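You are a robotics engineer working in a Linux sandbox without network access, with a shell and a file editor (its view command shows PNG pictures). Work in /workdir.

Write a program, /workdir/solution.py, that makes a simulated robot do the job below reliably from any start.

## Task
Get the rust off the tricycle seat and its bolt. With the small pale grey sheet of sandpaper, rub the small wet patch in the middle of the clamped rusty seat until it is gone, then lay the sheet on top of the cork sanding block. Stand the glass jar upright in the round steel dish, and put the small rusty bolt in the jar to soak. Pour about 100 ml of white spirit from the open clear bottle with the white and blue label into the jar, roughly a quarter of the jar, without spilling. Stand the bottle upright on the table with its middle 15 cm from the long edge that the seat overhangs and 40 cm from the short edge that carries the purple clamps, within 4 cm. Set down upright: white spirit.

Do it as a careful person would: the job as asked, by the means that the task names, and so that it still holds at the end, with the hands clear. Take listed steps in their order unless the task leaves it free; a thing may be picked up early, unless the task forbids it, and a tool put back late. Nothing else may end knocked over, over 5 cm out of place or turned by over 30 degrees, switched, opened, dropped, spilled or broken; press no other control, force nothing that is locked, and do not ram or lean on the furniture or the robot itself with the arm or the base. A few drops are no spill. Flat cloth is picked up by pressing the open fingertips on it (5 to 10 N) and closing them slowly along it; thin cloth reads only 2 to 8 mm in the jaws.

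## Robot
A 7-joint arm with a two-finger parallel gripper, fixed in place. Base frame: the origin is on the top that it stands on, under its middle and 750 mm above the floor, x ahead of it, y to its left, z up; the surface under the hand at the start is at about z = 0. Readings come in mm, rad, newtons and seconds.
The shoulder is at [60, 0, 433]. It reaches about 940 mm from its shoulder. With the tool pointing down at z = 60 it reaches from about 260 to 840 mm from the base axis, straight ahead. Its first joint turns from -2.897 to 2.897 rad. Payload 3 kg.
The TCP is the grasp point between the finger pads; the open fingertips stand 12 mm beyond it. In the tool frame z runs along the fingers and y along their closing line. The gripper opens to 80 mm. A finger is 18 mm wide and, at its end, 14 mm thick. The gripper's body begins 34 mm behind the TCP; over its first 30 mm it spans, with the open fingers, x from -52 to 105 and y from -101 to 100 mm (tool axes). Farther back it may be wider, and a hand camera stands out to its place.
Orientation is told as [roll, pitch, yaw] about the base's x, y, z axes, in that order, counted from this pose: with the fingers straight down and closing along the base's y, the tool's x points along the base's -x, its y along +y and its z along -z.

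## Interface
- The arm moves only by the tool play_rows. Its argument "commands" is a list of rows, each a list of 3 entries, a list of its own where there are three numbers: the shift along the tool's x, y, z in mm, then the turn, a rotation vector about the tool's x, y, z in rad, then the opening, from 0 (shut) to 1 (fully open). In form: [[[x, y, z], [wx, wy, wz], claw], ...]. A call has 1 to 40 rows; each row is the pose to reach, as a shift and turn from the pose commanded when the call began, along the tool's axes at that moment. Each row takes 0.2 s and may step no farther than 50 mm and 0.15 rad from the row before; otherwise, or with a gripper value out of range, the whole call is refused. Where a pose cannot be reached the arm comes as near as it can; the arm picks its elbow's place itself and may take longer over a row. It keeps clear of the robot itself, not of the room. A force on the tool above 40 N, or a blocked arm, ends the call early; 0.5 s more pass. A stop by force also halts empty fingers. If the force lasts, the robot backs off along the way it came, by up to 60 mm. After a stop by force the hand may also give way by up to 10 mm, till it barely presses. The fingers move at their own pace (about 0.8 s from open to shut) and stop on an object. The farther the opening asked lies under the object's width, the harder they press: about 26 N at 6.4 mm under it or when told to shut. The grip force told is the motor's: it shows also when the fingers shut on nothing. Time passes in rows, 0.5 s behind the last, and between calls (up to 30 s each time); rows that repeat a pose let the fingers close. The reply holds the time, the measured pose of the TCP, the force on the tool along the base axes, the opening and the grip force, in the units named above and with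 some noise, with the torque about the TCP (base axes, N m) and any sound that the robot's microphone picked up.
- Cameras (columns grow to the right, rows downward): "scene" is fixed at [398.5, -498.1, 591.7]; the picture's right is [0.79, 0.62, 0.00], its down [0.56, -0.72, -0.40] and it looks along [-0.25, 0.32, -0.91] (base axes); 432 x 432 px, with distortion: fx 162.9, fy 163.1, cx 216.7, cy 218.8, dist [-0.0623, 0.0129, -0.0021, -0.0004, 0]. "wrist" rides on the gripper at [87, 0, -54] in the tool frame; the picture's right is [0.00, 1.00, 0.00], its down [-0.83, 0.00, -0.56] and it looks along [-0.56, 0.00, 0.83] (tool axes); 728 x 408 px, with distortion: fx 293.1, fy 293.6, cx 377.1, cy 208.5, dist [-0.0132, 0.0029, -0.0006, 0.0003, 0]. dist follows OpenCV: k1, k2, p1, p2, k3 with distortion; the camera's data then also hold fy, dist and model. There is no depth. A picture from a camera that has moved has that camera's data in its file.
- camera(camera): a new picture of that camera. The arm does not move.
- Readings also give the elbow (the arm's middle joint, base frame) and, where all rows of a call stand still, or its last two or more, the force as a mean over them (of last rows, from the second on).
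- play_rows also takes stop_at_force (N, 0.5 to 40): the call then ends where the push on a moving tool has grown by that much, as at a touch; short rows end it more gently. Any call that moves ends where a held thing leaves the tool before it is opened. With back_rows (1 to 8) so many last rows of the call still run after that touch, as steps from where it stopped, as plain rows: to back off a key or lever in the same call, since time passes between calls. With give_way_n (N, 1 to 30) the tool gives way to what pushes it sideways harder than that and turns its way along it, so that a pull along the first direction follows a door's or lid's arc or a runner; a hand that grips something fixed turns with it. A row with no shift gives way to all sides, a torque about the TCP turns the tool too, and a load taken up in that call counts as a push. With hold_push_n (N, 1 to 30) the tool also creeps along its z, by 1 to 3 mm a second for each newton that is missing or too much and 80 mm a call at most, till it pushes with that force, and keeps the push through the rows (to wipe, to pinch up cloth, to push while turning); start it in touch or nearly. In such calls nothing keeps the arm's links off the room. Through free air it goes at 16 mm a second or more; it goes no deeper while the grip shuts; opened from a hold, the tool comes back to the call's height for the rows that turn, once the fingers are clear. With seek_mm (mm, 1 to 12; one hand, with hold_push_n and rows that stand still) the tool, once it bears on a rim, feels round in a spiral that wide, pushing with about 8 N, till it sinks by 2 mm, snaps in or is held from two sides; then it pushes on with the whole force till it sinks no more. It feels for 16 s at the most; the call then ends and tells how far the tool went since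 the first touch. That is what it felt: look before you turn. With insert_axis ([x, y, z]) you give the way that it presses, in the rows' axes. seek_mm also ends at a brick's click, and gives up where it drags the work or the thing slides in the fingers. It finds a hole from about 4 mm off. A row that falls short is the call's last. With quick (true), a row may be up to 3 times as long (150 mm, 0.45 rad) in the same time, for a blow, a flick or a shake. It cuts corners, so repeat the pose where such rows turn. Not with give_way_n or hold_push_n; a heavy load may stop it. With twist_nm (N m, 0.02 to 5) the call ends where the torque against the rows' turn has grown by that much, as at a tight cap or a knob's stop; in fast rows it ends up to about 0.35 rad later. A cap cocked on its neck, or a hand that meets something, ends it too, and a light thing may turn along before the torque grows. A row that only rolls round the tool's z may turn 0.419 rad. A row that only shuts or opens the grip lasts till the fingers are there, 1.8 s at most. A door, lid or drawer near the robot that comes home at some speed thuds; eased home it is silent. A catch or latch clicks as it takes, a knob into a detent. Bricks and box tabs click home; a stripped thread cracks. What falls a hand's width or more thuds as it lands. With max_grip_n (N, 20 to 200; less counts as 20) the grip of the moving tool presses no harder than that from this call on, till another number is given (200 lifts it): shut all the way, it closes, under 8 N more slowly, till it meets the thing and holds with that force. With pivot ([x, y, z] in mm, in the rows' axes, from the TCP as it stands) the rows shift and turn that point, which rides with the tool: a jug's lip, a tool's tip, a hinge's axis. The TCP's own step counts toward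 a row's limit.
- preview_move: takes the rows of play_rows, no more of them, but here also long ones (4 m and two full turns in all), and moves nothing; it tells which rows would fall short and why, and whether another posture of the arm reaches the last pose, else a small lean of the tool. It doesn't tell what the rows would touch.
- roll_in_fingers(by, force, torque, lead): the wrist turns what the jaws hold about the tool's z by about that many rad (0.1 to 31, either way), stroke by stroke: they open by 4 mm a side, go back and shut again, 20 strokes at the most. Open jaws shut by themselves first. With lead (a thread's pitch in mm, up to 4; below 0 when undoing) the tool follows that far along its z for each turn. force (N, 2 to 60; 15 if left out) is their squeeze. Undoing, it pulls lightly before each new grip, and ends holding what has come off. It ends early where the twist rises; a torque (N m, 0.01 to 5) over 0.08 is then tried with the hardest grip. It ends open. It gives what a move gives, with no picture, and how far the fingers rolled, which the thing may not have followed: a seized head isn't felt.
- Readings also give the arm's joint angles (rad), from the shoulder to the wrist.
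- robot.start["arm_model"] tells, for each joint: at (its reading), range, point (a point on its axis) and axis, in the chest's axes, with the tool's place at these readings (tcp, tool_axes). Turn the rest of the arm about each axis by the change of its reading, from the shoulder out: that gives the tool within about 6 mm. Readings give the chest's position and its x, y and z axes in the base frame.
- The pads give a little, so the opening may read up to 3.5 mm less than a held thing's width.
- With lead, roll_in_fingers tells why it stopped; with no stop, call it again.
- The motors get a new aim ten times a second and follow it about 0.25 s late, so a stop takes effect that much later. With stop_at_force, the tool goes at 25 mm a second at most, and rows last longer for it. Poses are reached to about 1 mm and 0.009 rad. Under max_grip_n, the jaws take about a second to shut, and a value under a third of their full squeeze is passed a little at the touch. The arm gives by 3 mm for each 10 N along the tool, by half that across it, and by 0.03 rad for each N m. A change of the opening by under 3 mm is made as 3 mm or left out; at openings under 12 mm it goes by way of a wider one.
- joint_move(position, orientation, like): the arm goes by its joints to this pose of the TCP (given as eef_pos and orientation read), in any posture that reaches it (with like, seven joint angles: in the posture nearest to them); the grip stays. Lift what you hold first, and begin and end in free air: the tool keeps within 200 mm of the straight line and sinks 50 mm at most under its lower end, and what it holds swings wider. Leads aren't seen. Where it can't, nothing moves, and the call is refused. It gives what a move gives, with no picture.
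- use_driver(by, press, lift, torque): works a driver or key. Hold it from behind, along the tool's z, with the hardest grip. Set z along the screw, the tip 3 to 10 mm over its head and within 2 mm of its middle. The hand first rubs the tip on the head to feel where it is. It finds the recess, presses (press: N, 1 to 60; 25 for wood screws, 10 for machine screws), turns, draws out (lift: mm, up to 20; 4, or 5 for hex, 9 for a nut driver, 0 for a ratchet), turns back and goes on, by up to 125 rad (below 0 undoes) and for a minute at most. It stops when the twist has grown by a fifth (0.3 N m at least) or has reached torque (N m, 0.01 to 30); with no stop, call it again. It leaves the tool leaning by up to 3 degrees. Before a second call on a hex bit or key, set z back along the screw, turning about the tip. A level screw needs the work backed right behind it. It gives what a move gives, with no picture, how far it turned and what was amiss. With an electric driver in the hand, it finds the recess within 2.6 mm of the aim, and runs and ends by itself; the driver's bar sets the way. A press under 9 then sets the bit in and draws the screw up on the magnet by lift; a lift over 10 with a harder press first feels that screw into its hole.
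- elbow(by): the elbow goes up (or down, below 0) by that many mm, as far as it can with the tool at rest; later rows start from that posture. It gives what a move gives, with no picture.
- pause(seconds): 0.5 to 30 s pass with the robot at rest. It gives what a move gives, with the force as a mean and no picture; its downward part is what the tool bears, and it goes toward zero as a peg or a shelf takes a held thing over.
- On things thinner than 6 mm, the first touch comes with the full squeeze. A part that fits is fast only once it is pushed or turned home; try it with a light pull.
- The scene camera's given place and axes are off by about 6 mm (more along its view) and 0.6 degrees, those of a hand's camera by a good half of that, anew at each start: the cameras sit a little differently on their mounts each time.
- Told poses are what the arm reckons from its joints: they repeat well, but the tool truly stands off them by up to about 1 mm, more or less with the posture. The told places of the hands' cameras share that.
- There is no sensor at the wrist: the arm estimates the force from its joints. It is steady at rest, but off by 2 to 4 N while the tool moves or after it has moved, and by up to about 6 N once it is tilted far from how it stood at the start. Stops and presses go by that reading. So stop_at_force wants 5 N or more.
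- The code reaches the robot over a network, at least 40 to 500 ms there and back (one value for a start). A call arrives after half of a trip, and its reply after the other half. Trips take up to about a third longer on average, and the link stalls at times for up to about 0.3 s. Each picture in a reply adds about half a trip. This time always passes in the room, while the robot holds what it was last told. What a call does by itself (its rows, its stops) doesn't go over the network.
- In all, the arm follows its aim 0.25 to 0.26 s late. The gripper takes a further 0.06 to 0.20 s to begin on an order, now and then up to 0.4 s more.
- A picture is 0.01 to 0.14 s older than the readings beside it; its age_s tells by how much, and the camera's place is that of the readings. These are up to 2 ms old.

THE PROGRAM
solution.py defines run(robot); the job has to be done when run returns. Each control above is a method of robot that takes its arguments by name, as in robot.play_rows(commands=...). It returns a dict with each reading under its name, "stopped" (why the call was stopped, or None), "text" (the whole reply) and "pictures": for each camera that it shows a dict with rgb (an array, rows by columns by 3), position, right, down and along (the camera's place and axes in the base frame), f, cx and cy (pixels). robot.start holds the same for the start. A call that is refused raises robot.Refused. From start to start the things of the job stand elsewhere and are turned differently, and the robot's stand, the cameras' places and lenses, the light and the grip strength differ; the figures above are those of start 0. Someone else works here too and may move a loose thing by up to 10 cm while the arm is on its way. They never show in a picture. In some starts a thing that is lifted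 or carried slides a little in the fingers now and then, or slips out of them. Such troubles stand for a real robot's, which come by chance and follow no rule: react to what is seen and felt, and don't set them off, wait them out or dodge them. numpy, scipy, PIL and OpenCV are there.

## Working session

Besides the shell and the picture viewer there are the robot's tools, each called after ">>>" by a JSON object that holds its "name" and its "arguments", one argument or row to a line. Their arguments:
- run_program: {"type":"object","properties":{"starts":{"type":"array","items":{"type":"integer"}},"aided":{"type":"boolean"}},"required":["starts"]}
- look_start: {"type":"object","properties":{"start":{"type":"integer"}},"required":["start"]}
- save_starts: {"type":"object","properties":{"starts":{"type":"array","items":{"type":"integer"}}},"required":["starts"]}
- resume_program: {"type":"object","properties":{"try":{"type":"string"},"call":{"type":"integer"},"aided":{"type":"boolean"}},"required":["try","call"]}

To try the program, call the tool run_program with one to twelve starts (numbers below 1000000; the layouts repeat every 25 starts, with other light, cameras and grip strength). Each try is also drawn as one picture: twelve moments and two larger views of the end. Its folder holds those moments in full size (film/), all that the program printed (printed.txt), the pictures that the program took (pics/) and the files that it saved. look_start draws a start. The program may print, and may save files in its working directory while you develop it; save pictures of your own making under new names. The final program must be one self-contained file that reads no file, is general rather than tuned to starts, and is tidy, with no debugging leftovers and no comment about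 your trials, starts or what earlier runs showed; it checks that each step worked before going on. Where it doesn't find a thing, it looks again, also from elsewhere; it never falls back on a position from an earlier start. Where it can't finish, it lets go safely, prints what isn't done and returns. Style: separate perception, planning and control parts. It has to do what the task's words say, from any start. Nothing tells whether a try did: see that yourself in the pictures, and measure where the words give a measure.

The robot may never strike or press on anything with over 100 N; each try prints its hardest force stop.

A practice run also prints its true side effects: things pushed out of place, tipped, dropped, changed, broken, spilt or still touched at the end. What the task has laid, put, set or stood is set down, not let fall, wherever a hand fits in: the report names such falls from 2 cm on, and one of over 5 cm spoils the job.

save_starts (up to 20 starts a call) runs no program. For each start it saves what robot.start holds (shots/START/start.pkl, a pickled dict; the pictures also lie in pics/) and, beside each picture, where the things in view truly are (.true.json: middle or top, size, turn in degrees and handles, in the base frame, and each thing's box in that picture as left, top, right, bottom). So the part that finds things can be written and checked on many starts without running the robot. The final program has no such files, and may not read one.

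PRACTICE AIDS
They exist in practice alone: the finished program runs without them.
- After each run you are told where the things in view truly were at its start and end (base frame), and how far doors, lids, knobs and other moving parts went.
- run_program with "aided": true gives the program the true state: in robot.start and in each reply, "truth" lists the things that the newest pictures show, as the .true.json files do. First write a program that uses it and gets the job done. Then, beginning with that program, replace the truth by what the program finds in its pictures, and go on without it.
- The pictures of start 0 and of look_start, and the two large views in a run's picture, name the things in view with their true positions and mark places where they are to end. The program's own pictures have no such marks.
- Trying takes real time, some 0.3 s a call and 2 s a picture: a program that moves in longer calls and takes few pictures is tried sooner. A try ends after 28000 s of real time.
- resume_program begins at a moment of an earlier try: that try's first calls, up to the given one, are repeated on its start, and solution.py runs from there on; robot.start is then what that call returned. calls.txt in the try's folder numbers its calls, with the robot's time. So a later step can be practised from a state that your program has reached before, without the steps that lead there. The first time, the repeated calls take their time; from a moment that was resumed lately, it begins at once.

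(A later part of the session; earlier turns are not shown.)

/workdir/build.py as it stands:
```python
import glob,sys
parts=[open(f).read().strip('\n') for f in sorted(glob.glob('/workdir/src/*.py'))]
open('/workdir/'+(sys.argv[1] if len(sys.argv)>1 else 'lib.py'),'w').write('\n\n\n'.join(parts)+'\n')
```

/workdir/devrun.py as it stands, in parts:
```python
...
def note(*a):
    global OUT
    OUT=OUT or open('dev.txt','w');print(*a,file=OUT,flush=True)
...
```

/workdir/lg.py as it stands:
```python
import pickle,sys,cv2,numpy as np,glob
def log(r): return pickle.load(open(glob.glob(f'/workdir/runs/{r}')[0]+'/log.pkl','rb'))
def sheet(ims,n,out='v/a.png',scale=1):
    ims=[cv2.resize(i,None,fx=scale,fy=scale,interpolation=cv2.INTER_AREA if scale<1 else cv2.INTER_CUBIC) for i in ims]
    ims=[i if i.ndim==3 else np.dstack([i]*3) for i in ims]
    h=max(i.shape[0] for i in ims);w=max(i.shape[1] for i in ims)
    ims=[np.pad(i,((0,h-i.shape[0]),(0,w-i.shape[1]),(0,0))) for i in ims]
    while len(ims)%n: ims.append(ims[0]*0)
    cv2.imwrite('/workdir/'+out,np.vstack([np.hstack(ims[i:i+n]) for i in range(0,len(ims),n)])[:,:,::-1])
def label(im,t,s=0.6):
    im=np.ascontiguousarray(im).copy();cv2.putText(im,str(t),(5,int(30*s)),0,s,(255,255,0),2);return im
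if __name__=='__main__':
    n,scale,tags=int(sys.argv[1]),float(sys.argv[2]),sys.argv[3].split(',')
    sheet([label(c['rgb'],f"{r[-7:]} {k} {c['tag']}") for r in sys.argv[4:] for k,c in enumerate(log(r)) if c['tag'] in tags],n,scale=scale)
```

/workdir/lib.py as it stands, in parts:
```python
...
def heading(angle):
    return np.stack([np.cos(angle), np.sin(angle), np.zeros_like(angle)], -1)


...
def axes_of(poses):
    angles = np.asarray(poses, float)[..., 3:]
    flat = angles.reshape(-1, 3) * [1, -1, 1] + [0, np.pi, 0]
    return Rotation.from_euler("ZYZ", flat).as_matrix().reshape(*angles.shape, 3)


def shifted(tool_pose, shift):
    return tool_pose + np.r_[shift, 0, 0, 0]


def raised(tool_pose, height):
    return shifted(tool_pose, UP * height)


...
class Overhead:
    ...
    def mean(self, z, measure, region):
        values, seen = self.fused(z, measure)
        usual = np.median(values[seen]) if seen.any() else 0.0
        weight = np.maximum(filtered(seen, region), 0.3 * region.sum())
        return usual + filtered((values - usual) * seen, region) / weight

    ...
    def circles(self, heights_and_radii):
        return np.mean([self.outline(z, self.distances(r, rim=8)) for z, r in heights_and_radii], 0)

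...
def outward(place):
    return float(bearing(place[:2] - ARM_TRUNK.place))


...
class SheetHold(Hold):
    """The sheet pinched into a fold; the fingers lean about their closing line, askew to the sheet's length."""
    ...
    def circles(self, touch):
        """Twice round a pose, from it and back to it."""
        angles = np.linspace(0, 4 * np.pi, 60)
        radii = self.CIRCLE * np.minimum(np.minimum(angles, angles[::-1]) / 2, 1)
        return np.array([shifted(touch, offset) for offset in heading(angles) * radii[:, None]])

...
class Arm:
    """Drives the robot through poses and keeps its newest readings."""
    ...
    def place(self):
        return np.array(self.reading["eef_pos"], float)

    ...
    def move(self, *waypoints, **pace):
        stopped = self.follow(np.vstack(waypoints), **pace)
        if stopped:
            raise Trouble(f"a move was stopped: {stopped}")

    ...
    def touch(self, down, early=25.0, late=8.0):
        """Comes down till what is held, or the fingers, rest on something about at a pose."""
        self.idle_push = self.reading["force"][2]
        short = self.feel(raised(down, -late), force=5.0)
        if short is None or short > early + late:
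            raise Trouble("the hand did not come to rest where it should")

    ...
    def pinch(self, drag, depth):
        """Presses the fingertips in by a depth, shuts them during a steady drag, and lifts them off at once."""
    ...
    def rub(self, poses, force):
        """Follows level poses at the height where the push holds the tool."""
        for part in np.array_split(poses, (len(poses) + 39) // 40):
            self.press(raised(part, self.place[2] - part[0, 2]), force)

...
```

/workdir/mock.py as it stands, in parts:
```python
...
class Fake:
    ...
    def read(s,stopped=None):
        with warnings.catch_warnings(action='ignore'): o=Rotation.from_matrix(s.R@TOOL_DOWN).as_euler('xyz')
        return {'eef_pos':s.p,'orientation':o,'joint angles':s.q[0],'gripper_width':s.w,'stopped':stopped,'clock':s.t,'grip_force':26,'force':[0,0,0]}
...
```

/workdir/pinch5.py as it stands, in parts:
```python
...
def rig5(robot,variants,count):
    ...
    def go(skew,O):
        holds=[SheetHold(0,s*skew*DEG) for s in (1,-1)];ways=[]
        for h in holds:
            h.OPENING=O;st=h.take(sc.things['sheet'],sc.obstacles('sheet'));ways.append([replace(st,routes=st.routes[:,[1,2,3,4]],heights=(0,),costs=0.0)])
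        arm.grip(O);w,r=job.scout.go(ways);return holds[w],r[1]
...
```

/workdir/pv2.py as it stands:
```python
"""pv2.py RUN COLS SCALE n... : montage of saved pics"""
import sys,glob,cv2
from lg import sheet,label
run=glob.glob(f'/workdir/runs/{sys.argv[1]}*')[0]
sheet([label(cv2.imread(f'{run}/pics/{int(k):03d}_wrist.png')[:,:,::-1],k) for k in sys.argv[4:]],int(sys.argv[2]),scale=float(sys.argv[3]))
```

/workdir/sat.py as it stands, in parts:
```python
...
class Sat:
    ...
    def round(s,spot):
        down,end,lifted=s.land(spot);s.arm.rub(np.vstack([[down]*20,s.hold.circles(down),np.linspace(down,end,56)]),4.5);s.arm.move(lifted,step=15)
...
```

View /workdir/v/a.png

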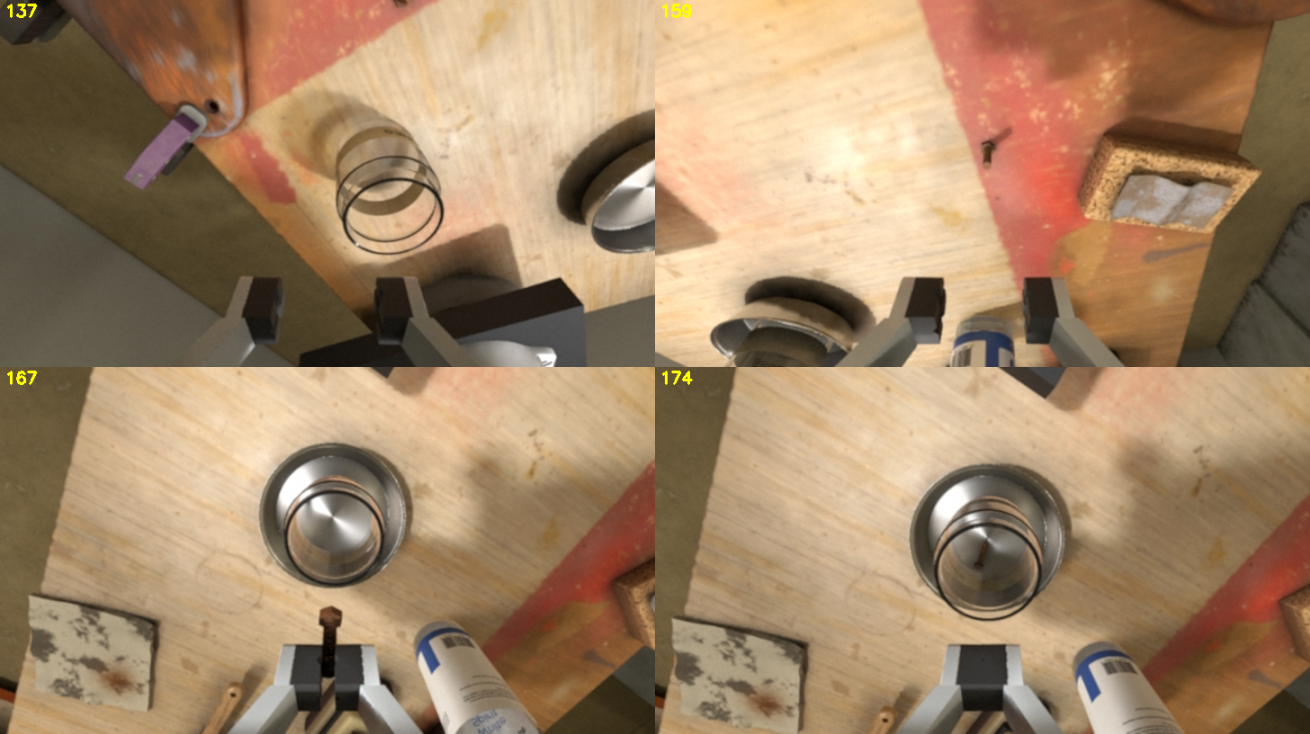

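```bash
cd /workdir && cat pinch2.py pinch5.py; cat runs/078_start126/solution.py; cat runs/064_*/dev.txt | cut -c1-170 | head -30
```

```text
"""Aided rig: full pinch trials on a sheet that is spread out again between them."""
from devrun import *
from dev2 import sheet_of
class U:
    top=300
    def __init__(s,fx): s.fx=fx
    def distance(s,p): return np.min([f.distance(p) for f in s.fx[1:]],0)
def rig(robot,variants,reps=2,hold_of=None):
  try:
    job=Job(robot);sc=job.scene;arm=job.arm;W,yaw,th,fx=world(S)
    sc.things=dict(th,sheet=replace(sheet_of(W,yaw),place=W(-440,0,0)))
    sc.seat=Solid(W(-622,240,16),85,16);sc.clutter=U(fx);sc.corner=Corner(W(-720,270,0),heading(yaw),heading(yaw-np.pi/2));sc.middle=W(-440,0,0)
    holds=hold_of or SheetHold.all();others=sc.obstacles
    way,(top,near,grasp,lifted)=job.scout.go([[h.take(sc.things['sheet'],others('sheet')),h.wipe(W(-619,239,16),others('sheet','seat')),h.lay(sc.things['block'],others('sheet','block'))] for h in holds])
    hold=holds[way];O=hold.OPENING;arm.grip(O);note('lean',hold.lean/DEG,'skew',hold.skew/DEG,'r',apart(grasp,[0,0]),arm.joints)
    def truth():
        t=[t for t in robot.camera(camera='wrist')['truth'] if t['name']=='sandpaper']
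        if not t: return None
        c=np.array(t[0]['own_corners']);e=np.roll(c,-1,0)-c;L=np.linalg.norm(e,axis=1);k=L.argmax() ;return c.mean(0),bearing(e[k]-e[(k+2)%4]),(L[k]+L[(k+2)%4])/2,t[0]['top_z']
    def aim():
        c,yaw,L,z=truth();g=min(hold.grasps(Solid(at_height(c,0),0,1,yaw=yaw)),key=lambda g:abs(wrap(g[3]-grasp[3])));g[3]=grasp[3]+wrap(g[3]-grasp[3]);return g,L,z
    def spread(first,to):
        with suppress(Trouble): arm.stroke(np.r_[first,np.linspace(max(first,4),to,12),to],4.5)
        arm.opening=arm.width;arm.move(raised(arm.pose,50),step=15)
    names=list(variants);names=names[S%len(names):]+names[:S%len(names)]
    for rep in range(reps):
      for name in names:
        for _ in range(3):
            g,L0,z0=aim()
            if L0>76 and z0<7 or _==2: break
            arm.grip(18+10*_);arm.move(raised(g,10),step=15)
            with suppress(Trouble): arm.touch(g,12)
            spread(arm.width,62)
        if apart(g,grasp)>50: note('walked off');return
        arm.grip(O);arm.move(raised(g,12),step=15);arm.touch(g,8)
        st=variants[name](arm,O);w=arm.width;arm.opening=0 if w<12 else w
        arm.follow(raised(g,25),step=10);w2=arm.width;c,_,L,z=truth()
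        note(name,'OK' if 1<=w2<=9 and z>20 else 'no',f"stop={st} from L{L0:.0f} z{z0:.0f} w {w:.1f} {w2:.1f} grip {arm.reading['grip_force']:.0f} L{L:.0f} z{z:.0f}")
        if 1<=w2<=9 and z>20:
            arm.move(raised(grasp,12),step=15)
            with suppress(Trouble): arm.touch(grasp,12)
            spread(0,O+8)
        else: arm.move(raised(g,50),step=15)
  except Exception: note(traceback.format_exc())
def row_of(st): return st and st.split('row ')[-1].split(':')[0][:3]
def hp(arm,o,f): return row_of(arm.rows([arm.pose]*len(o),o,hold_push_n=float(np.clip(arm.idle_push+f,1,12)),insert_axis=(arm.axes.T@-UP).tolist()))
def push(f,step,dwell=5,still=0):
    return lambda arm,O: hp(arm,np.r_[[O]*(dwell+1),np.repeat(np.arange(O-step,12,-step),1+still),0,0,0],f)
def place(f,step,dwell=6):
    def v(arm,O):
        st=hp(arm,[O]*dwell,f)
        if st: return 'd'+st
        o=np.r_[np.arange(O-step,12,-step),0,0,0];return row_of(arm.rows([arm.pose]*len(o),o))
    return v
def planar():
    sw=Kinematics.swivel;Kinematics.swivel=lambda s,q:6*sw(s,q);Kinematics.chatter=lambda s,q:np.zeros(len(q))
def dive(depth,step,drift=0,lead=1):
    def v(arm,O):
        o=np.r_[np.arange(O-step,12,-step),0,0,0];out=heading(outward(arm.place));n=len(o)
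        return row_of(arm.rows([shifted(arm.pose,-UP*depth*min((i+1)/lead,1)+out*drift*min(i+1,n-2)) for i in range(n)],o))
    return v
def dragged(f,step,radial,along,dwell=5):
    def v(arm,O):
        o=np.r_[[O]*dwell,np.arange(O-step,12,-step),0,0,0];d=heading(outward(arm.place))*radial+arm.axes[:,1]*along
        return row_of(arm.rows([shifted(arm.pose,d*min(i+1,dwell+1)) for i in range(len(o))],o,hold_push_n=float(np.clip(arm.idle_push+f,1,12)),insert_axis=(arm.axes.T@-UP).tolist()))
    return v
"""Aided rig: pinch trials by skew, opening, rows, drag and depth; fold quality from the true corners."""
from pinch2 import *
def rig5(robot,variants,count):
  try:
    job=Job(robot);sc=job.scene;arm=job.arm;W,yaw,th,fx=world(S);home=W(-440,0,0)
    sc.things=dict(th,sheet=replace(sheet_of(W,yaw),place=home))
    sc.seat=Solid(W(-622,240,16),85,16);sc.clutter=U(fx);sc.corner=Corner(W(-720,270,0),heading(yaw),heading(yaw-np.pi/2));sc.middle=home
    def truth():
        t=[t for t in robot.camera(camera='wrist')['truth'] if t['name']=='sandpaper'][0]
        c=np.array(t['own_corners']);e=np.roll(c,-1,0)-c;k=state.setdefault('k',np.linalg.norm(e,axis=1).argmax());L=np.linalg.norm(e,axis=1)
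        sc.things['sheet']=replace(sc.things['sheet'],place=at_height(c.mean(0),0),yaw=bearing(e[k]-e[(k+2)%4]));return c,(L[k]+L[(k+2)%4])/2,t['top_z'],t['lies_open']
    def go(skew,O):
        holds=[SheetHold(0,s*skew*DEG) for s in (1,-1)];ways=[]
        for h in holds:
            h.OPENING=O;st=h.take(sc.things['sheet'],sc.obstacles('sheet'));ways.append([replace(st,routes=st.routes[:,[1,2,3,4]],heights=(0,),costs=0.0)])
        arm.grip(O);w,r=job.scout.go(ways);return holds[w],r[1]
    def spread(first,to):
        with suppress(Trouble):
            o=np.r_[[first]*4,np.linspace(max(first,4),to,10)];d=-heading(outward(arm.place))*0.8
            arm.press([shifted(arm.pose,d*(i+1)) for i in range(len(o))],4.5,o)
        arm.opening=arm.width;arm.move(raised(arm.pose,45),step=15)
    state={};names=list(variants);k=(S//25*3+S)%len(names);names=(names[k:]+names[:k])*3;go(0,50)
    for name in names[:count]:
        skew,O,rows,drag,depth=variants[name]
        for n in range(3):
            c,L0,z0,op=truth()
            if L0>78 and z0<7 or n==2: break
            _,g=go(0,18+10*n)
            with suppress(Trouble): arm.touch(g,12)
            spread(arm.width,62)
        if L0<70: note('crumpled');return
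        hold,g=go(skew,O);arm.touch(g,8);q=arm.joints
        o=np.r_[np.linspace(O,15,rows-3),0,0,0];first=raised(arm.pose,-depth);P=np.linspace(first,shifted(first,-heading(outward(g))*drag),rows+1)[1:]
        st=row_of(arm.rows([*P,raised(P[-1],5),raised(P[-1],12)],np.r_[o,0,0]))
        if st: arm.grip(0.0)
        arm.follow(raised(arm.pose,35),step=10);c,L,z,op=truth();ok=1<=arm.width<=9 and z>25;t=(c-arm.place)@arm.axes
        note(f"{name:9}",'OK' if ok else 'no',f"stop={st} L{L0:.0f} z{z0:.0f} w{arm.width:.1f} g{arm.reading['grip_force']:.0f}",*([np.sort(t[:,2]).round().astype(int),f'top {z-arm.place[2]:.0f}'] if ok else []),f'sw {job.scout.planner.kin.swivel(q)[0]:.1f}')
        if ok:
            d=shifted(g,at_height(home+heading(outward(home))*12-g[:3],0));arm.move(raised(d,35),raised(d,12),step=15)
            with suppress(Trouble): arm.touch(d,12)
            spread(0,O+8)
  except Exception: note(traceback.format_exc())
import sys;sys.path.insert(0,'/workdir')
from sat2 import run
lean 0.0 skew 0.0 r 398.9636574927596 [-0.3  0.4 -0.1  2.8  0.7  0.  -0.6]
G2/4.5 no stop=4 from L84 z1 w 31.4 31.4 grip 0 L81 z9
G2/9 no stop=3 from L82 z7 w 23.7 23.7 grip 0 L70 z17
G1.3/6 no stop=5 from L78 z10 w 17.6 17.6 grip 0 L67 z14
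H2/6in OK stop=8 from L70 z20 w 2.2 2.2 grip 36 L38 z44
Iin no stop=11 from L68 z19 w 12.5 12.5 grip 0 L67 z16
Jalong no stop=5 from L69 z18 w 50.2 50.2 grip 0 L69 z18
G2/4.5 no stop=3 from L63 z21 w 35.2 35.2 grip 0 L68 z17
walked off
lean 0.0 skew 0.0 r 386.1152677633974 [ 1.1  0.3  0.   2.8 -0.  -0.   0.1]
Iin OK stop=None from L84 z1 w 2.0 2.0 grip 41 L43 z21
Jalong OK stop=None from L66 z12 w 2.0 2.0 grip 41 L38 z43
G2/4.5 no stop=4 from L66 z21 w 31.0 31.0 grip 0 L68 z16
G2/9 OK stop=5 from L65 z21 w 2.3 2.3 grip 6 L38 z43
G1.3/6 OK stop=None from L68 z18 w 2.0 2.0 grip 41 L38 z42
H2/6in OK stop=None from L72 z11 w 2.0 2.0 grip 41 L39 z42
Iin OK stop=14 from L66 z16 w 2.0 2.0 grip 41 L38 z54
Jalong OK stop=None from L46 z17 w 2.6 2.6 grip 41 L36 z42
G2/4.5 OK stop=None from L38 z13 w 5.2 2.9 grip 41 L27 z53
Traceback (most recent call last):
  File "/workdir/pinch2.py", line 31, in rig
    arm.grip(18+10*_);arm.move(raised(g,10),step=15)
                      ~~~~~~~~^^^^^^^^^^^^^^^^^^^^^^
  File "/workdir/lib.py", line 1769, in move
    stopped = self.follow(np.vstack(waypoints), **pace)
  File "/workdir/lib.py", line 1765, in follow
    raise FellShort("the arm fell short")
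lib.FellShort: the arm fell short

lean 0.0 skew 0.0 r 402.05720985949256 [ 0.6  0.3 -0.   2.8  0.3 -0.  -0.7]
```

```bash
cd /workdir && python build.py && python - <<'E'
s=open('pinch5.py').read()
s=s.replace("hold,g=go(skew,O);arm.touch(g,8);q=arm.joints","hold,g=go(skew,O);arm.touch(g,8);q=arm.joints;zt=arm.place[2];ft=arm.reading['force'][2]-arm.idle_push")
s=s.replace("o=np.r_[np.linspace(O,15,rows-3),0,0,0];","o=np.r_[[O]*lead,np.linspace(O,15,rows-3-lead),0,0,0];").replace("skew,O,rows,drag,depth=variants[name]","skew,O,rows,drag,depth,lead=variants[name]")
s=s.replace("f\"stop={st} L{L0:.0f}","f\"zt{zt:.1f} ft{ft:.1f} stop={st} L{L0:.0f}").replace("f'top {z-arm.place[2]:.0f}']","f'top {z-arm.place[2]:.0f} x {t[:,0].mean():.0f}']")
open('pinch7.py','w').write(s)
E
cat > solution.py <<'E'
import sys;sys.path.insert(0,'/workdir')
from pinch7 import *
def run(robot):
    rig5(robot,{'d2':(0,50,11,18,2.0,0),'d3.2':(0,50,11,18,3.2,0),'d1':(0,50,11,18,1.0,0),'d2.6lead':(0,50,14,20,2.6,2)},8)
E
```

```text
(no output)
```

>>> {"name": "run_program", "arguments": {
  "starts": [254,257,259,251,253],
  "aided": true
}}

```text
start 254: the program ran to its end; ended at 349 s after 179 calls; force stops 0; side effects: none; picture: runs/085_start254/film.png
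truly, at the start (base frame, mm): sandpaper middle [219.0, 318.0, 1.0], its own corners [[173.0, 324.0, 0.0], [245.0, 280.0, 0.0], [265.0, 312.0, 0.0], [194.0, 357.0, 0.0]], 100% lying open; sanding block middle [505.0, 350.0, 15.0], turned -40.0 degrees; glass jar middle [59.0, 293.0, 50.0], turned 114.0 degrees; steel parts dish middle [249.0, -7.0, 21.0], turned -148.0 degrees; white spirit bottle middle [368.0, 373.0, 122.0], turned 39.0 degrees; work table top [530.0, 7.0, 0.0], turned -45.0 degrees; lamp head middle [570.0, 159.0, 218.0], turned to 0.0 degrees (shut -30.0, open 30.0); cordless drill gear slider middle [451.0, 16.0, 238.0], slid to 0.0 (shut 0.0, open 14.0); lamp button middle [558.0, 172.0, 145.0], slid to -0.0 (shut 0.0, open 4.0); cordless drill middle [458.0, 9.0, 146.0], turned -45.0 degrees; work lamp middle [575.0, 154.0, 142.0], turned 133.0 degrees; grey primer can cap middle [702.0, 130.0, 186.0], turned -35.0 degrees; cordless drill wire brush middle [560.0, -93.0, 202.0], turned to 0.0 degrees (shut 0.0, open 360.0); battery pack middle [575.0, 154.0, 28.0], turned 133.0 degrees; red paint can cap middle [765.0, 72.0, 186.0], turned -60.0 degrees
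truly, at the end (base frame, mm): sandpaper middle [223.0, 317.0, 5.0], its own corners [[181.0, 328.0, 6.0], [240.0, 278.0, 5.0], [263.0, 307.0, 9.0], [206.0, 357.0, 7.0]], 100% lying open; sanding block middle [505.0, 350.0, 15.0], turned -40.0 degrees; glass jar middle [59.0, 293.0, 50.0], turned 114.0 degrees; steel parts dish middle [249.0, -7.0, 21.0], turned -148.0 degrees; rusty bolt middle [268.0, 339.0, 15.0], turned -3.0 degrees; white spirit bottle middle [368.0, 373.0, 122.0], turned 39.0 degrees; work table top [530.0, 7.0, 0.0], turned -45.0 degrees; tricycle seat middle [243.0, 597.0, 8.0], turned -45.0 degrees; side bar clamp middle [86.0, 574.0, -112.0], turned -32.0 degrees; side clamp release lever middle [53.0, 594.0, -40.0], turned to -0.0 degrees (shut 0.0, open 12.0); side clamp jaw middle [58.0, 592.0, -72.0], slid to 45.6 (shut 0.0, open 195.0); battery pack middle [438.0, 28.0, 28.0], turned -45.0 degrees; lamp button middle [558.0, 172.0, 145.0], slid to -0.0 (shut 0.0, open 4.0); corner bar clamp middle [197.0, 694.0, -112.0], turned -43.0 degrees; battery pack middle [575.0, 154.0, 28.0], turned 133.0 degrees; work lamp middle [575.0, 154.0, 142.0], turned 133.0 degrees
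truly, parts that move: lamp head turns from -30 (shut) to 30 (open) degrees: 0 at the start, 0 to 0 on the way, 0 at the end; cordless drill gear slider slides from 0 (shut) to 14 (open) mm: 0 at the start, 0 to 0 on the way, 0 at the end; lamp button slides from 0 (shut) to 4 (open) mm: -0 at the start, -0 to -0 on the way, -0 at the end; cordless drill wire brush turns from 0 (shut) to 360 (open) degrees: 0 at the start, 0 to 0 on the way, 0 at the end; side clamp release lever turns from 0 (shut) to 12 (open) degrees: -0 at the start, -0 to -0 on the way, -0 at the end; side clamp jaw slides from 0 (shut) to 195 (open) mm: 45.6 at the start, 45.6 to 45.6 on the way, 45.6 at the end; corner clamp release lever turns from 0 (shut) to 12 (open) degrees: -0 at the start, -0 to -0 on the way, -0 at the end; corner clamp jaw slides from 0 (shut) to 195 (open) mm: 45.6 at the start, 45.6 to 45.6 on the way, 45.6 at the end

start 257: the program ran to its end; ended at 358 s after 177 calls; force stops 0; side effects: none; picture: runs/085_start257/film.png
truly, at the start (base frame, mm): sandpaper middle [361.0, 177.0, 1.0], its own corners [[315.0, 183.0, 0.0], [386.0, 139.0, 0.0], [406.0, 171.0, 0.0], [335.0, 215.0, 0.0]], 100% lying open; sanding block middle [619.0, 237.0, 15.0], turned 46.0 degrees; glass jar middle [180.0, 319.0, 50.0], turned -161.0 degrees; steel parts dish middle [298.0, -68.0, 21.0], turned -33.0 degrees; white spirit bottle middle [573.0, 106.0, 122.0], turned -45.0 degrees; work table top [672.0, -134.0, 0.0], turned -45.0 degrees; cordless drill gear slider middle [593.0, -126.0, 238.0], slid to 0.0 (shut 0.0, open 14.0); cordless drill middle [599.0, -132.0, 146.0], turned -45.0 degrees; lamp head middle [712.0, 17.0, 218.0], turned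 to 0.0 degrees (shut -30.0, open 30.0); cordless drill wire brush middle [702.0, -235.0, 202.0], turned to 0.0 degrees (shut 0.0, open 360.0); lamp button middle [700.0, 30.0, 145.0], slid to -0.0 (shut 0.0, open 4.0)
truly, at the end (base frame, mm): sandpaper middle [362.0, 177.0, 6.0], its own corners [[324.0, 183.0, 15.0], [379.0, 142.0, 14.0], [401.0, 172.0, 15.0], [345.0, 213.0, 15.0]], 96% lying open; sanding block middle [619.0, 237.0, 15.0], turned 46.0 degrees; glass jar middle [180.0, 319.0, 50.0], turned -161.0 degrees; steel parts dish middle [298.0, -68.0, 21.0], turned -33.0 degrees; rusty bolt middle [266.0, 149.0, 15.0], turned 42.0 degrees; white spirit bottle middle [573.0, 106.0, 122.0], turned -45.0 degrees; work table top [672.0, -134.0, 0.0], turned -45.0 degrees; tricycle seat middle [385.0, 455.0, 8.0], turned -45.0 degrees; side bar clamp middle [228.0, 433.0, -112.0], turned -32.0 degrees; side clamp release lever middle [194.0, 453.0, -40.0], turned to -0.0 degrees (shut 0.0, open 12.0); side clamp jaw middle [199.0, 450.0, -72.0], slid to 45.6 (shut 0.0, open 195.0); battery pack middle [580.0, -113.0, 28.0], turned -45.0 degrees; corner bar clamp middle [339.0, 552.0, -112.0], turned -43.0 degrees; battery pack middle [716.0, 12.0, 28.0], turned 133.0 degrees; work lamp middle [716.0, 12.0, 142.0], turned 133.0 degrees; cordless drill middle [599.0, -132.0, 146.0], turned -45.0 degrees
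truly, parts that move: cordless drill gear slider slides from 0 (shut) to 14 (open) mm: 0 at the start, 0 to 0 on the way, 0 at the end; lamp head turns from -30 (shut) to 30 (open) degrees: 0 at the start, 0 to 0 on the way, 0 at the end; cordless drill wire brush turns from 0 (shut) to 360 (open) degrees: 0 at the start, 0 to 0 on the way, 0 at the end; lamp button slides from 0 (shut) to 4 (open) mm: -0 at the start, -0 to -0 on the way, -0 at the end; side clamp release lever turns from 0 (shut) to 12 (open) degrees: -0 at the start, -0 to -0 on the way, -0 at the end; side clamp jaw slides from 0 (shut) to 195 (open) mm: 45.6 at the start, 45.6 to 45.6 on the way, 45.6 at the end; side clamp trigger turns from 0 (shut) to 17 (open) degrees: -0 at the start, -0 to -0 on the way, -0 at the end; corner clamp release lever turns from 0 (shut) to 12 (open) degrees: -0 at the start, -0 to -0 on the way, -0 at the end

start 259: the program ran to its end; ended at 109 s after 51 calls; force stops 0; side effects: none; picture: runs/085_start259/film.png
truly, at the start (base frame, mm): sandpaper middle [424.0, -113.0, 1.0], its own corners [[430.0, -67.0, 0.0], [386.0, -139.0, 0.0], [418.0, -159.0, 0.0], [463.0, -87.0, 0.0]], 100% lying open; sanding block middle [508.0, -163.0, 15.0], turned -53.0 degrees; glass jar middle [395.0, 211.0, 50.0], turned -145.0 degrees; steel parts dish middle [245.0, -136.0, 21.0], turned -131.0 degrees; rusty bolt middle [389.0, -55.0, 15.0], turned 60.0 degrees; white spirit bottle middle [339.0, -306.0, 122.0], turned 149.0 degrees; lamp head middle [264.0, -464.0, 218.0], turned to 0.0 degrees (shut -30.0, open 30.0); cordless drill middle [115.0, -352.0, 146.0], turned -135.0 degrees; lamp button middle [278.0, -452.0, 145.0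], slid to -0.0 (shut 0.0, open 4.0); work lamp middle [260.0, -469.0, 142.0], turned 43.0 degrees; grey primer can cap middle [236.0, -596.0, 186.0], turned -125.0 degrees; cordless drill wire brush middle [12.0, -454.0, 202.0], turned to 0.0 degrees (shut 0.0, open 360.0); battery pack middle [134.0, -332.0, 28.0], turned -135.0 degrees; battery pack middle [260.0, -469.0, 28.0], turned 43.0 degrees; red paint can cap middle [178.0, -659.0, 186.0], turned -150.0 degrees; grey primer spray can middle [236.0, -596.0, 90.0], turned -125.0 degrees
truly, at the end (base frame, mm): sandpaper middle [412.0, -100.0, 9.0], its own corners [[412.0, -63.0, 20.0], [380.0, -118.0, 20.0], [412.0, -137.0, 20.0], [444.0, -84.0, 21.0]], 90% lying open; sanding block middle [508.0, -163.0, 15.0], turned -53.0 degrees; glass jar middle [395.0, 211.0, 50.0], turned -145.0 degrees; steel parts dish middle [245.0, -136.0, 21.0], turned -131.0 degrees; rusty bolt middle [389.0, -55.0, 15.0], turned 60.0 degrees; white spirit bottle middle [339.0, -306.0, 122.0], turned 149.0 degrees; side bar clamp middle [680.0, 20.0, -112.0], turned -122.0 degrees; tricycle seat middle [703.0, -137.0, 8.0], turned -135.0 degrees; side clamp release lever middle [700.0, 53.0, -40.0], turned to -0.0 degrees (shut 0.0, open 12.0); side clamp jaw middle [698.0, 48.0, -72.0], slid to 45.6 (shut 0.0, open 195.0); battery pack middle [134.0, -332.0, 28.0], turned -135.0 degrees; cordless drill middle [115.0, -352.0, 146.0], turned -135.0 degrees; battery pack middle [260.0, -469.0, 28.0], turned 43.0 degrees; side clamp trigger middle [726.0, 94.0, -93.0], turned to -0.0 degrees (shut 0.0, open 17.0); work lamp middle [260.0, -469.0, 142.0], turned 43.0 degrees; corner bar clamp middle [800.0, -91.0, -112.0],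 turned -133.0 degrees
truly, parts that move: lamp head turns from -30 (shut) to 30 (open) degrees: 0 at the start, 0 to 0 on the way, 0 at the end; lamp button slides from 0 (shut) to 4 (open) mm: -0 at the start, -0 to -0 on the way, -0 at the end; cordless drill wire brush turns from 0 (shut) to 360 (open) degrees: 0 at the start, 0 to 0 on the way, 0 at the end; side clamp release lever turns from 0 (shut) to 12 (open) degrees: -0 at the start, -0 to -0 on the way, -0 at the end; side clamp jaw slides from 0 (shut) to 195 (open) mm: 45.6 at the start, 45.6 to 45.6 on the way, 45.6 at the end; side clamp trigger turns from 0 (shut) to 17 (open) degrees: -0 at the start, -0 to -0 on the way, -0 at the end; corner clamp release lever turns from 0 (shut) to 12 (open) degrees: -0 at the start, -0 to -0 on the way, -0 at the end; corner clamp jaw slides from 0 (shut) to 195 (open) mm: 45.6 at the start, 45.6 to 45.6 on the way, 45.6 at the end

start 251: the program ran to its end; ended at 396 s after 176 calls; force stops 0; side effects: none; picture: runs/085_start251/film.png
truly, at the start (base frame, mm): sandpaper middle [460.0, -78.0, 1.0], its own corners [[466.0, -32.0, 0.0], [421.0, -103.0, 0.0], [454.0, -123.0, 0.0], [498.0, -52.0, 0.0]], 100% lying open; sanding block middle [542.0, -146.0, 15.0], turned 105.0 degrees; glass jar middle [370.0, 145.0, 50.0], turned -171.0 degrees; steel parts dish middle [249.0, -40.0, 21.0], turned -48.0 degrees; rusty bolt middle [429.0, -195.0, 15.0], turned -118.0 degrees; white spirit bottle middle [478.0, -260.0, 122.0], turned 165.0 degrees; lamp head middle [300.0, -429.0, 218.0], turned to 0.0 degrees (shut -30.0, open 30.0); grey primer can cap middle [271.0, -561.0, 186.0], turned -125.0 degrees; work lamp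 middle [295.0, -433.0, 142.0], turned 43.0 degrees; cordless drill middle [150.0, -316.0, 146.0], turned -135.0 degrees; red paint can cap middle [214.0, -624.0, 186.0], turned -150.0 degrees; grey primer spray can middle [271.0, -561.0, 90.0], turned -125.0 degrees; battery pack middle [295.0, -433.0, 28.0], turned 43.0 degrees; red paint spray can middle [214.0, -624.0, 90.0], turned -150.0 degrees; battery pack middle [170.0, -297.0, 28.0], turned -135.0 degrees; tricycle step plate middle [145.0, -498.0, 14.0], turned -135.0 degrees
truly, at the end (base frame, mm): sandpaper middle [463.0, -74.0, 6.0], its own corners [[456.0, -34.0, 15.0], [434.0, -101.0, 14.0], [470.0, -113.0, 15.0], [492.0, -46.0, 14.0]], 100% lying open; sanding block middle [542.0, -146.0, 15.0], turned 105.0 degrees; glass jar middle [370.0, 145.0, 50.0], turned -171.0 degrees; steel parts dish middle [249.0, -40.0, 21.0], turned -48.0 degrees; rusty bolt middle [429.0, -195.0, 15.0], turned -118.0 degrees; white spirit bottle middle [478.0, -260.0, 122.0], turned 165.0 degrees; tricycle seat middle [738.0, -102.0, 8.0], turned -135.0 degrees; side bar clamp middle [715.0, 55.0, -112.0], turned -122.0 degrees; side clamp release lever middle [736.0, 88.0, -40.0], turned to -0.0 degrees (shut 0.0, open 12.0); side clamp jaw middle [733.0, 84.0, -72.0], slid to 45.6 (shut 0.0, open 195.0); battery pack middle [170.0, -297.0, 28.0], turned -135.0 degrees; corner bar clamp middle [835.0, -56.0, -112.0], turned -133.0 degrees; battery pack middle [295.0, -433.0, 28.0], turned 43.0 degrees; side clamp trigger middle [762.0, 129.0, -93.0], turned to -0.0 degrees (shut 0.0, open 17.0); work lamp middle [295.0, -433.0, 142.0], turned 43.0 degrees; cordless drill middle [150.0, -316.0, 146.0], turned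 -135.0 degrees
truly, parts that move: lamp head turns from -30 (shut) to 30 (open) degrees: 0 at the start, 0 to 0 on the way, 0 at the end; side clamp release lever turns from 0 (shut) to 12 (open) degrees: -0 at the start, -0 to -0 on the way, -0 at the end; side clamp jaw slides from 0 (shut) to 195 (open) mm: 45.6 at the start, 45.6 to 45.6 on the way, 45.6 at the end; side clamp trigger turns from 0 (shut) to 17 (open) degrees: -0 at the start, -0 to -0 on the way, -0 at the end; corner clamp release lever turns from 0 (shut) to 12 (open) degrees: -0 at the start, -0 to -0 on the way, -0 at the end; corner clamp jaw slides from 0 (shut) to 195 (open) mm: 45.6 at the start, 45.6 to 45.6 on the way, 45.6 at the end

start 253: the program ran to its end; ended at 46 s after 27 calls; force stops 0; side effects: none; picture: runs/085_start253/film.png
truly, at the start (base frame, mm): sandpaper middle [290.0, 247.0, 1.0], its own corners [[244.0, 254.0, 0.0], [315.0, 209.0, 0.0], [336.0, 241.0, 0.0], [264.0, 286.0, 0.0]], 100% lying open; sanding block middle [429.0, 401.0, 15.0], turned -45.0 degrees; glass jar middle [81.0, 308.0, 50.0], turned -64.0 degrees; steel parts dish middle [275.0, -22.0, 21.0], turned -160.0 degrees; white spirit bottle middle [542.0, 259.0, 122.0], turned 12.0 degrees; work table top [601.0, -64.0, 0.0], turned -45.0 degrees; lamp head middle [641.0, 88.0, 218.0], turned to 0.0 degrees (shut -30.0, open 30.0); lamp button middle [629.0, 101.0, 145.0], slid to -0.0 (shut 0.0, open 4.0); cordless drill gear slider middle [522.0, -55.0, 238.0], slid to 0.0 (shut 0.0, open 14.0); work lamp middle [646.0, 83.0, 142.0], turned 133.0 degrees; cordless drill reversing slider middle [518.0, -47.0, 158.0], slid to 0.0 (shut 0.0, open 6.0);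 cordless drill middle [529.0, -62.0, 146.0], turned -45.0 degrees
truly, at the end (base frame, mm): sandpaper middle [246.0, 251.0, 4.0], its own corners [[202.0, 256.0, 6.0], [269.0, 214.0, 6.0], [289.0, 246.0, 6.0], [223.0, 288.0, 6.0]], 100% lying open; sanding block middle [429.0, 401.0, 15.0], turned -45.0 degrees; glass jar middle [81.0, 308.0, 50.0], turned -64.0 degrees; steel parts dish middle [275.0, -22.0, 21.0], turned -160.0 degrees; rusty bolt middle [276.0, 203.0, 15.0], turned -151.0 degrees; white spirit bottle middle [542.0, 259.0, 122.0], turned 12.0 degrees; work table top [601.0, -64.0, 0.0], turned -45.0 degrees; side bar clamp middle [157.0, 503.0, -112.0], turned -32.0 degrees; tricycle seat middle [314.0, 526.0, 8.0], turned -45.0 degrees; side clamp release lever middle [124.0, 524.0, -40.0], turned to -0.0 degrees (shut 0.0, open 12.0); side clamp jaw middle [129.0, 521.0, -72.0], slid to 45.6 (shut 0.0, open 195.0); battery pack middle [509.0, -42.0, 28.0], turned -45.0 degrees; side clamp trigger middle [83.0, 549.0, -93.0], turned to -0.0 degrees (shut 0.0, open 17.0); corner bar clamp middle [268.0, 623.0, -112.0], turned -43.0 degrees; cordless drill middle [529.0, -62.0, 146.0], turned -45.0 degrees; corner clamp release lever middle [240.0, 649.0, -40.0], turned to -0.0 degrees (shut 0.0, open 12.0)
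truly, parts that move: lamp head turns from -30 (shut) to 30 (open) degrees: 0 at the start, 0 to 0 on the way, 0 at the end; lamp button slides from 0 (shut) to 4 (open) mm: -0 at the start, -0 to -0 on the way, -0 at the end; cordless drill gear slider slides from 0 (shut) to 14 (open) mm: 0 at the start, 0 to 0 on the way, 0 at the end; cordless drill reversing slider slides from 0 (shut) to 6 (open) mm: 0 at the start, 0 to 0 on the way, 0 at the end; side clamp release lever turns from 0 (shut) to 12 (open) degrees: -0 at the start, -0 to -0 on the way, -0 at the end; side clamp jaw slides from 0 (shut) to 195 (open) mm: 45.6 at the start, 45.6 to 45.6 on the way, 45.6 at the end; side clamp trigger turns from 0 (shut) to 17 (open) degrees: -0 at the start, -0 to -0 on the way, -0 at the end; corner clamp release lever turns from 0 (shut) to 12 (open) degrees: -0 at the start, -0 to -0 on the way, -0 at the end
```

```bash
cd /workdir && cp old/sol_083.py solution.py; for d in runs/085_*; do echo $d; cut -c1-150 $d/dev.txt | grep -v '^ \|^$'; done
```

```text
runs/085_start251
d3.2      OK zt13.6 ft1.8 stop=None L84 z1 w2.2 g24 [27 27 28 28] top 8 x -1 sw 0.0
d1        OK zt13.9 ft-0.8 stop=None L79 z10 w2.2 g24 [25 26 28 28] top 7 x -1 sw 0.0
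d2.6lead  OK zt13.4 ft0.9 stop=None L79 z9 w2.2 g24 [23 25 26 28] top 8 x -0 sw 0.0
d2        OK zt13.5 ft1.4 stop=None L71 z15 w2.2 g24 [22 24 26 29] top 8 x 0 sw 0.0
d3.2      OK zt13.7 ft0.7 stop=None L71 z15 w2.2 g24 [24 27 27 27] top 8 x -1 sw 0.0
d1        OK zt13.5 ft0.3 stop=None L71 z15 w2.2 g24 [27 27 29 29] top 7 x -1 sw 0.0
d2.6lead  OK zt13.7 ft0.4 stop=None L71 z15 w2.2 g24 [27 28 28 28] top 7 x -0 sw 0.0
d2        OK zt13.7 ft0.6 stop=None L71 z15 w2.2 g24 [23 25 26 29] top 8 x -0 sw 0.0
runs/085_start253
d2.6lead  OK zt13.6 ft3.1 stop=None L84 z1 w2.3 g21 [27 27 28 28] top 8 x 0 sw 0.0
Traceback (most recent call last):
lib.NoWay: there is no clear way for the arm
runs/085_start254
d2        OK zt13.6 ft-0.2 stop=None L84 z1 w2.2 g23 [25 27 27 27] top 8 x -1 sw 0.0
d3.2      no zt13.4 ft0.3 stop=None L79 z9 w0.0 g16 sw 0.0
d1        OK zt13.6 ft-1.1 stop=None L79 z10 w2.2 g22 [26 26 27 28] top 8 x 1 sw 0.4
d2.6lead  OK zt13.7 ft-0.5 stop=None L79 z9 w2.2 g22 [25 27 27 28] top 8 x 0 sw 0.4
d2        OK zt13.5 ft1.9 stop=None L79 z9 w2.2 g23 [26 26 27 27] top 7 x 1 sw 0.4
d3.2      OK zt13.6 ft0.0 stop=None L78 z10 w2.2 g23 [25 26 27 28] top 8 x 0 sw 0.3
d1        OK zt13.6 ft0.2 stop=None L78 z9 w2.2 g24 [26 26 28 29] top 8 x 1 sw 0.3
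d2.6lead  OK zt13.6 ft1.4 stop=None L78 z9 w2.2 g23 [26 26 27 28] top 8 x -0 sw 0.3
runs/085_start257
d2.6lead  OK zt13.7 ft3.0 stop=None L84 z1 w2.1 g32 [23 23 28 28] top 8 x 0 sw 0.4
d2        OK zt13.6 ft2.4 stop=None L79 z10 w2.1 g32 [25 26 27 27] top 8 x -1 sw 0.4
d3.2      OK zt13.7 ft2.5 stop=None L79 z9 w2.1 g33 [24 27 27 27] top 8 x -1 sw 0.4
d1        OK zt13.5 ft3.3 stop=None L79 z10 w2.1 g32 [22 24 27 28] top 8 x -0 sw 0.4
d2.6lead  OK zt13.7 ft1.1 stop=None L78 z9 w2.3 g29 [25 26 26 28] top 8 x 1 sw 0.4
d2        OK zt13.8 ft1.1 stop=None L78 z10 w2.1 g32 [24 25 26 27] top 8 x -0 sw 0.4
d3.2      OK zt13.6 ft0.1 stop=None L71 z15 w2.1 g32 [24 25 26 27] top 8 x 1 sw 0.4
d1        OK zt13.5 ft-0.4 stop=None L70 z15 w2.1 g32 [25 26 27 27] top 8 x 0 sw 0.4
runs/085_start259
d3.2      OK zt13.7 ft0.0 stop=None L85 z1 w2.2 g34 [26 27 27 28] top 8 x -1 sw 0.0
d1        OK zt13.6 ft-0.2 stop=None L79 z9 w2.2 g32 [26 26 27 28] top 8 x -1 sw 0.0
crumpled
```

```bash
cd /workdir && cat > fold.py <<'E'
"""Resume rig: the sheet's corners in tool axes through the rub."""
from devrun import *
def run(robot):
  try:
    arm=Arm(robot);arm.opening=0.0;e=Rotation.from_matrix(arm.axes).as_euler('ZYZ');arm.angles=np.array([robot.start['orientation'][2],0,0]);note(arm.pose,np.abs(axes_of(arm.pose)-arm.axes).max())
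    def look(tag):
        r=robot.camera(camera='wrist');t=[t for t in r['truth'] if t['name']=='sandpaper']
        cv2.imwrite(f'fold_{tag}.png',np.asarray(r['pictures']['wrist']['rgb'])[:,:,::-1])
        if t: note(tag,((np.array(t[0]['own_corners'])-arm.place)@arm.axes).round().astype(int).tolist(),f"top {t[0]['top_z']-arm.place[2]:.0f} w {arm.width} g {arm.reading['grip_force']} F {arm.reading['force']} z {arm.place[2]:.1f}")
    look('a');down=raised(arm.pose,-25);hold=SheetHold();side=-np.sign(np.cos(down[3]-outward(down)));end=shifted(down,heading(down[3])*side*54)
    arm.touch(down,8);look('b');note('idle',arm.idle_push)
    for k,part in enumerate(np.array_split(np.vstack([[down]*20,hold.circles(down),np.linspace(down,end,56)]),4)):
        arm.rub(part,4.5);look(f'c{k}')
    arm.move(raised(arm.pose,40),step=15);look('d')
  except Exception: note(traceback.format_exc())
E
printf "import sys;sys.path.insert(0,'/workdir')\nfrom fold import run\n" > solution.py
```

```text
(no output)
```

>>> {"name": "resume_program", "arguments": {
  "try": "083_start554",
  "call": 69,
  "aided": true
}}

```text
start 554: the program ran to its end; ended at 240 s after 13 calls; force stops 0; side effects: sandpaper is still touched; picture: runs/086_start554/film.png
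truly, at the start (base frame, mm): sandpaper middle [219.0, 318.0, 1.0], its own corners [[173.0, 324.0, 0.0], [245.0, 280.0, 0.0], [265.0, 312.0, 0.0], [194.0, 357.0, 0.0]], 100% lying open; sanding block middle [505.0, 350.0, 15.0], turned -40.0 degrees; glass jar middle [59.0, 293.0, 50.0], turned 114.0 degrees; steel parts dish middle [249.0, -7.0, 21.0], turned -148.0 degrees; rusty bolt middle [268.0, 339.0, 15.0], turned -3.0 degrees; white spirit bottle middle [368.0, 373.0, 122.0], turned 39.0 degrees; work table top [530.0, 7.0, 0.0], turned -45.0 degrees; side bar clamp middle [86.0, 574.0, -112.0], turned -32.0 degrees; tricycle seat middle [243.0, 597.0, 8.0], turned -45.0 degrees; side clamp release lever middle [53.0, 594.0, -40.0], turned to -0.0 degrees (shut 0.0, open 12.0); side clamp jaw middle [58.0, 592.0, -72.0], slid to 45.6 (shut 0.0, open 195.0)
truly, at the end (base frame, mm): sandpaper middle [213.0, 634.0, 53.0], its own corners [[212.0, 659.0, 44.0], [187.0, 620.0, 45.0], [223.0, 607.0, 45.0], [239.0, 653.0, 44.0]], 63% lying open; sanding block middle [505.0, 350.0, 15.0], turned -40.0 degrees; glass jar middle [59.0, 293.0, 50.0], turned 114.0 degrees; steel parts dish middle [249.0, -7.0, 21.0], turned -148.0 degrees; white spirit bottle middle [368.0, 373.0, 122.0], turned 39.0 degrees; work table top [530.0, 7.0, 0.0], turned -45.0 degrees; tricycle seat middle [243.0, 597.0, 8.0], turned -45.0 degrees; corner bar clamp middle [198.0, 694.0, -112.0], turned -43.0 degrees; side bar clamp middle [86.0, 574.0, -112.0], turned -32.0 degrees; corner clamp jaw middle [173.0, 716.0, -72.0], slid to 45.6 (shut 0.0, open 195.0); side clamp release lever middle [53.0, 594.0, -40.0], turned to -0.0 degrees (shut 0.0, open 12.0); side clamp jaw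 middle [58.0, 592.0, -72.0], slid to 45.6 (shut 0.0, open 195.0); side clamp trigger middle [12.0, 620.0, -93.0], turned to -0.0 degrees (shut 0.0, open 17.0)
truly, parts that move: side clamp release lever turns from 0 (shut) to 12 (open) degrees: -0 at the start, -0 to -0 on the way, -0 at the end; side clamp jaw slides from 0 (shut) to 195 (open) mm: 45.6 at the start, 45.6 to 45.6 on the way, 45.6 at the end; cordless drill gear slider slides from 0 (shut) to 14 (open) mm: 0 at the start, 0 to 0 on the way, 0 at the end; lamp head turns from -30 (shut) to 30 (open) degrees: 0 at the start, 0 to 0 on the way, 0 at the end; cordless drill reversing slider slides from 0 (shut) to 6 (open) mm: 0 at the start, 0 to 0 on the way, 0 at the end; lamp button slides from 0 (shut) to 4 (open) mm: -0 at the start, -0 to -0 on the way, -0 at the end; cordless drill wire brush turns from 0 (shut) to 360 (open) degrees: 0 at the start, 0 to 0 on the way, 0 at the end; corner clamp release lever turns from 0 (shut) to 12 (open) degrees: -0 at the start, -0 to -0 on the way, -0 at the end
```

```bash
cd /workdir && cp old/sol_083.py solution.py; cat runs/086_*/dev.txt | cut -c1-200
```

```text
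[262.5 614.4  52.6   2.8   0.    0. ] 0.003999989333341866
a [[-19, -29, 25], [-20, 18, 24], [18, 20, 22], [19, -29, 25]] top -2 w 2.2 g 7.4 F [0.9, 0.6, -2.0] z 52.6
b [[-18, -32, 14], [-19, 21, 14], [19, 21, 14], [19, -32, 14]] top -2 w 2.2 g 6.7 F [0.6, 0.6, 0.3] z 29.7
idle -2.0
c0 [[-19, -32, 14], [-19, 22, 14], [19, 21, 14], [19, -32, 14]] top -3 w 2.2 g 6.7 F [1.4, 1.4, 2.1] z 29.8
c1 [[-18, -31, 13], [-19, 21, 13], [19, 21, 13], [19, -32, 13]] top -2 w 2.2 g 7.5 F [0.6, 1.4, 1.8] z 29.3
c2 [[-19, -32, 13], [-20, 21, 13], [18, 21, 14], [19, -31, 14]] top -2 w 2.2 g 7.3 F [2.2, -1.0, 2.2] z 29.5
c3 [[-7, -30, 13], [-19, 21, 13], [19, 21, 13], [20, -31, 13]] top -2 w 2.2 g 7.0 F [1.4, -0.5, 2.2] z 29.4
d [[-8, -27, 24], [-20, 18, 23], [19, 19, 23], [19, -30, 24]] top -2 w 2.2 g 6.5 F [0.6, 0.0, -0.6] z 68.4
```

```bash
cd /workdir && cat > fold2.py <<'E'
"""Resume rig: the pinch from the touch on."""
from devrun import *
def start(robot):
    arm=Arm(robot);arm.opening=50.0;arm.angles=np.array([robot.start['orientation'][2],0,0]);note(arm.pose,np.abs(axes_of(arm.pose)-arm.axes).max(),arm.joints,robot.start['text'][:300])
    def look(tag):
        r=robot.camera(camera='wrist');t=[t for t in r['truth'] if t['name']=='sandpaper']
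        cv2.imwrite(f'fold_{tag}.png',np.asarray(r['pictures']['wrist']['rgb'])[:,:,::-1])
        if t: note(tag,((np.array(t[0]['own_corners'])-arm.place)@arm.axes).round().astype(int).tolist(),f"top {t[0]['top_z']-arm.place[2]:.0f} w {arm.width} g {arm.reading['grip_force']} F {arm.reading['force']} z {arm.place[2]:.1f} t {arm.reading['clock']}")
    return arm,look
def run(robot):
  try:
    arm,look=start(robot);look('a')
    arm.pinch(-heading(outward(arm.place))*18,2.0);note(arm.reading['text'][:400]);look('b');arm.move(raised(arm.pose,48),step=10);look('c')
  except Exception: note(traceback.format_exc())
E
printf "import sys;sys.path.insert(0,'/workdir')\nfrom fold2 import run\n" > solution.py
```

```text
(no output)
```

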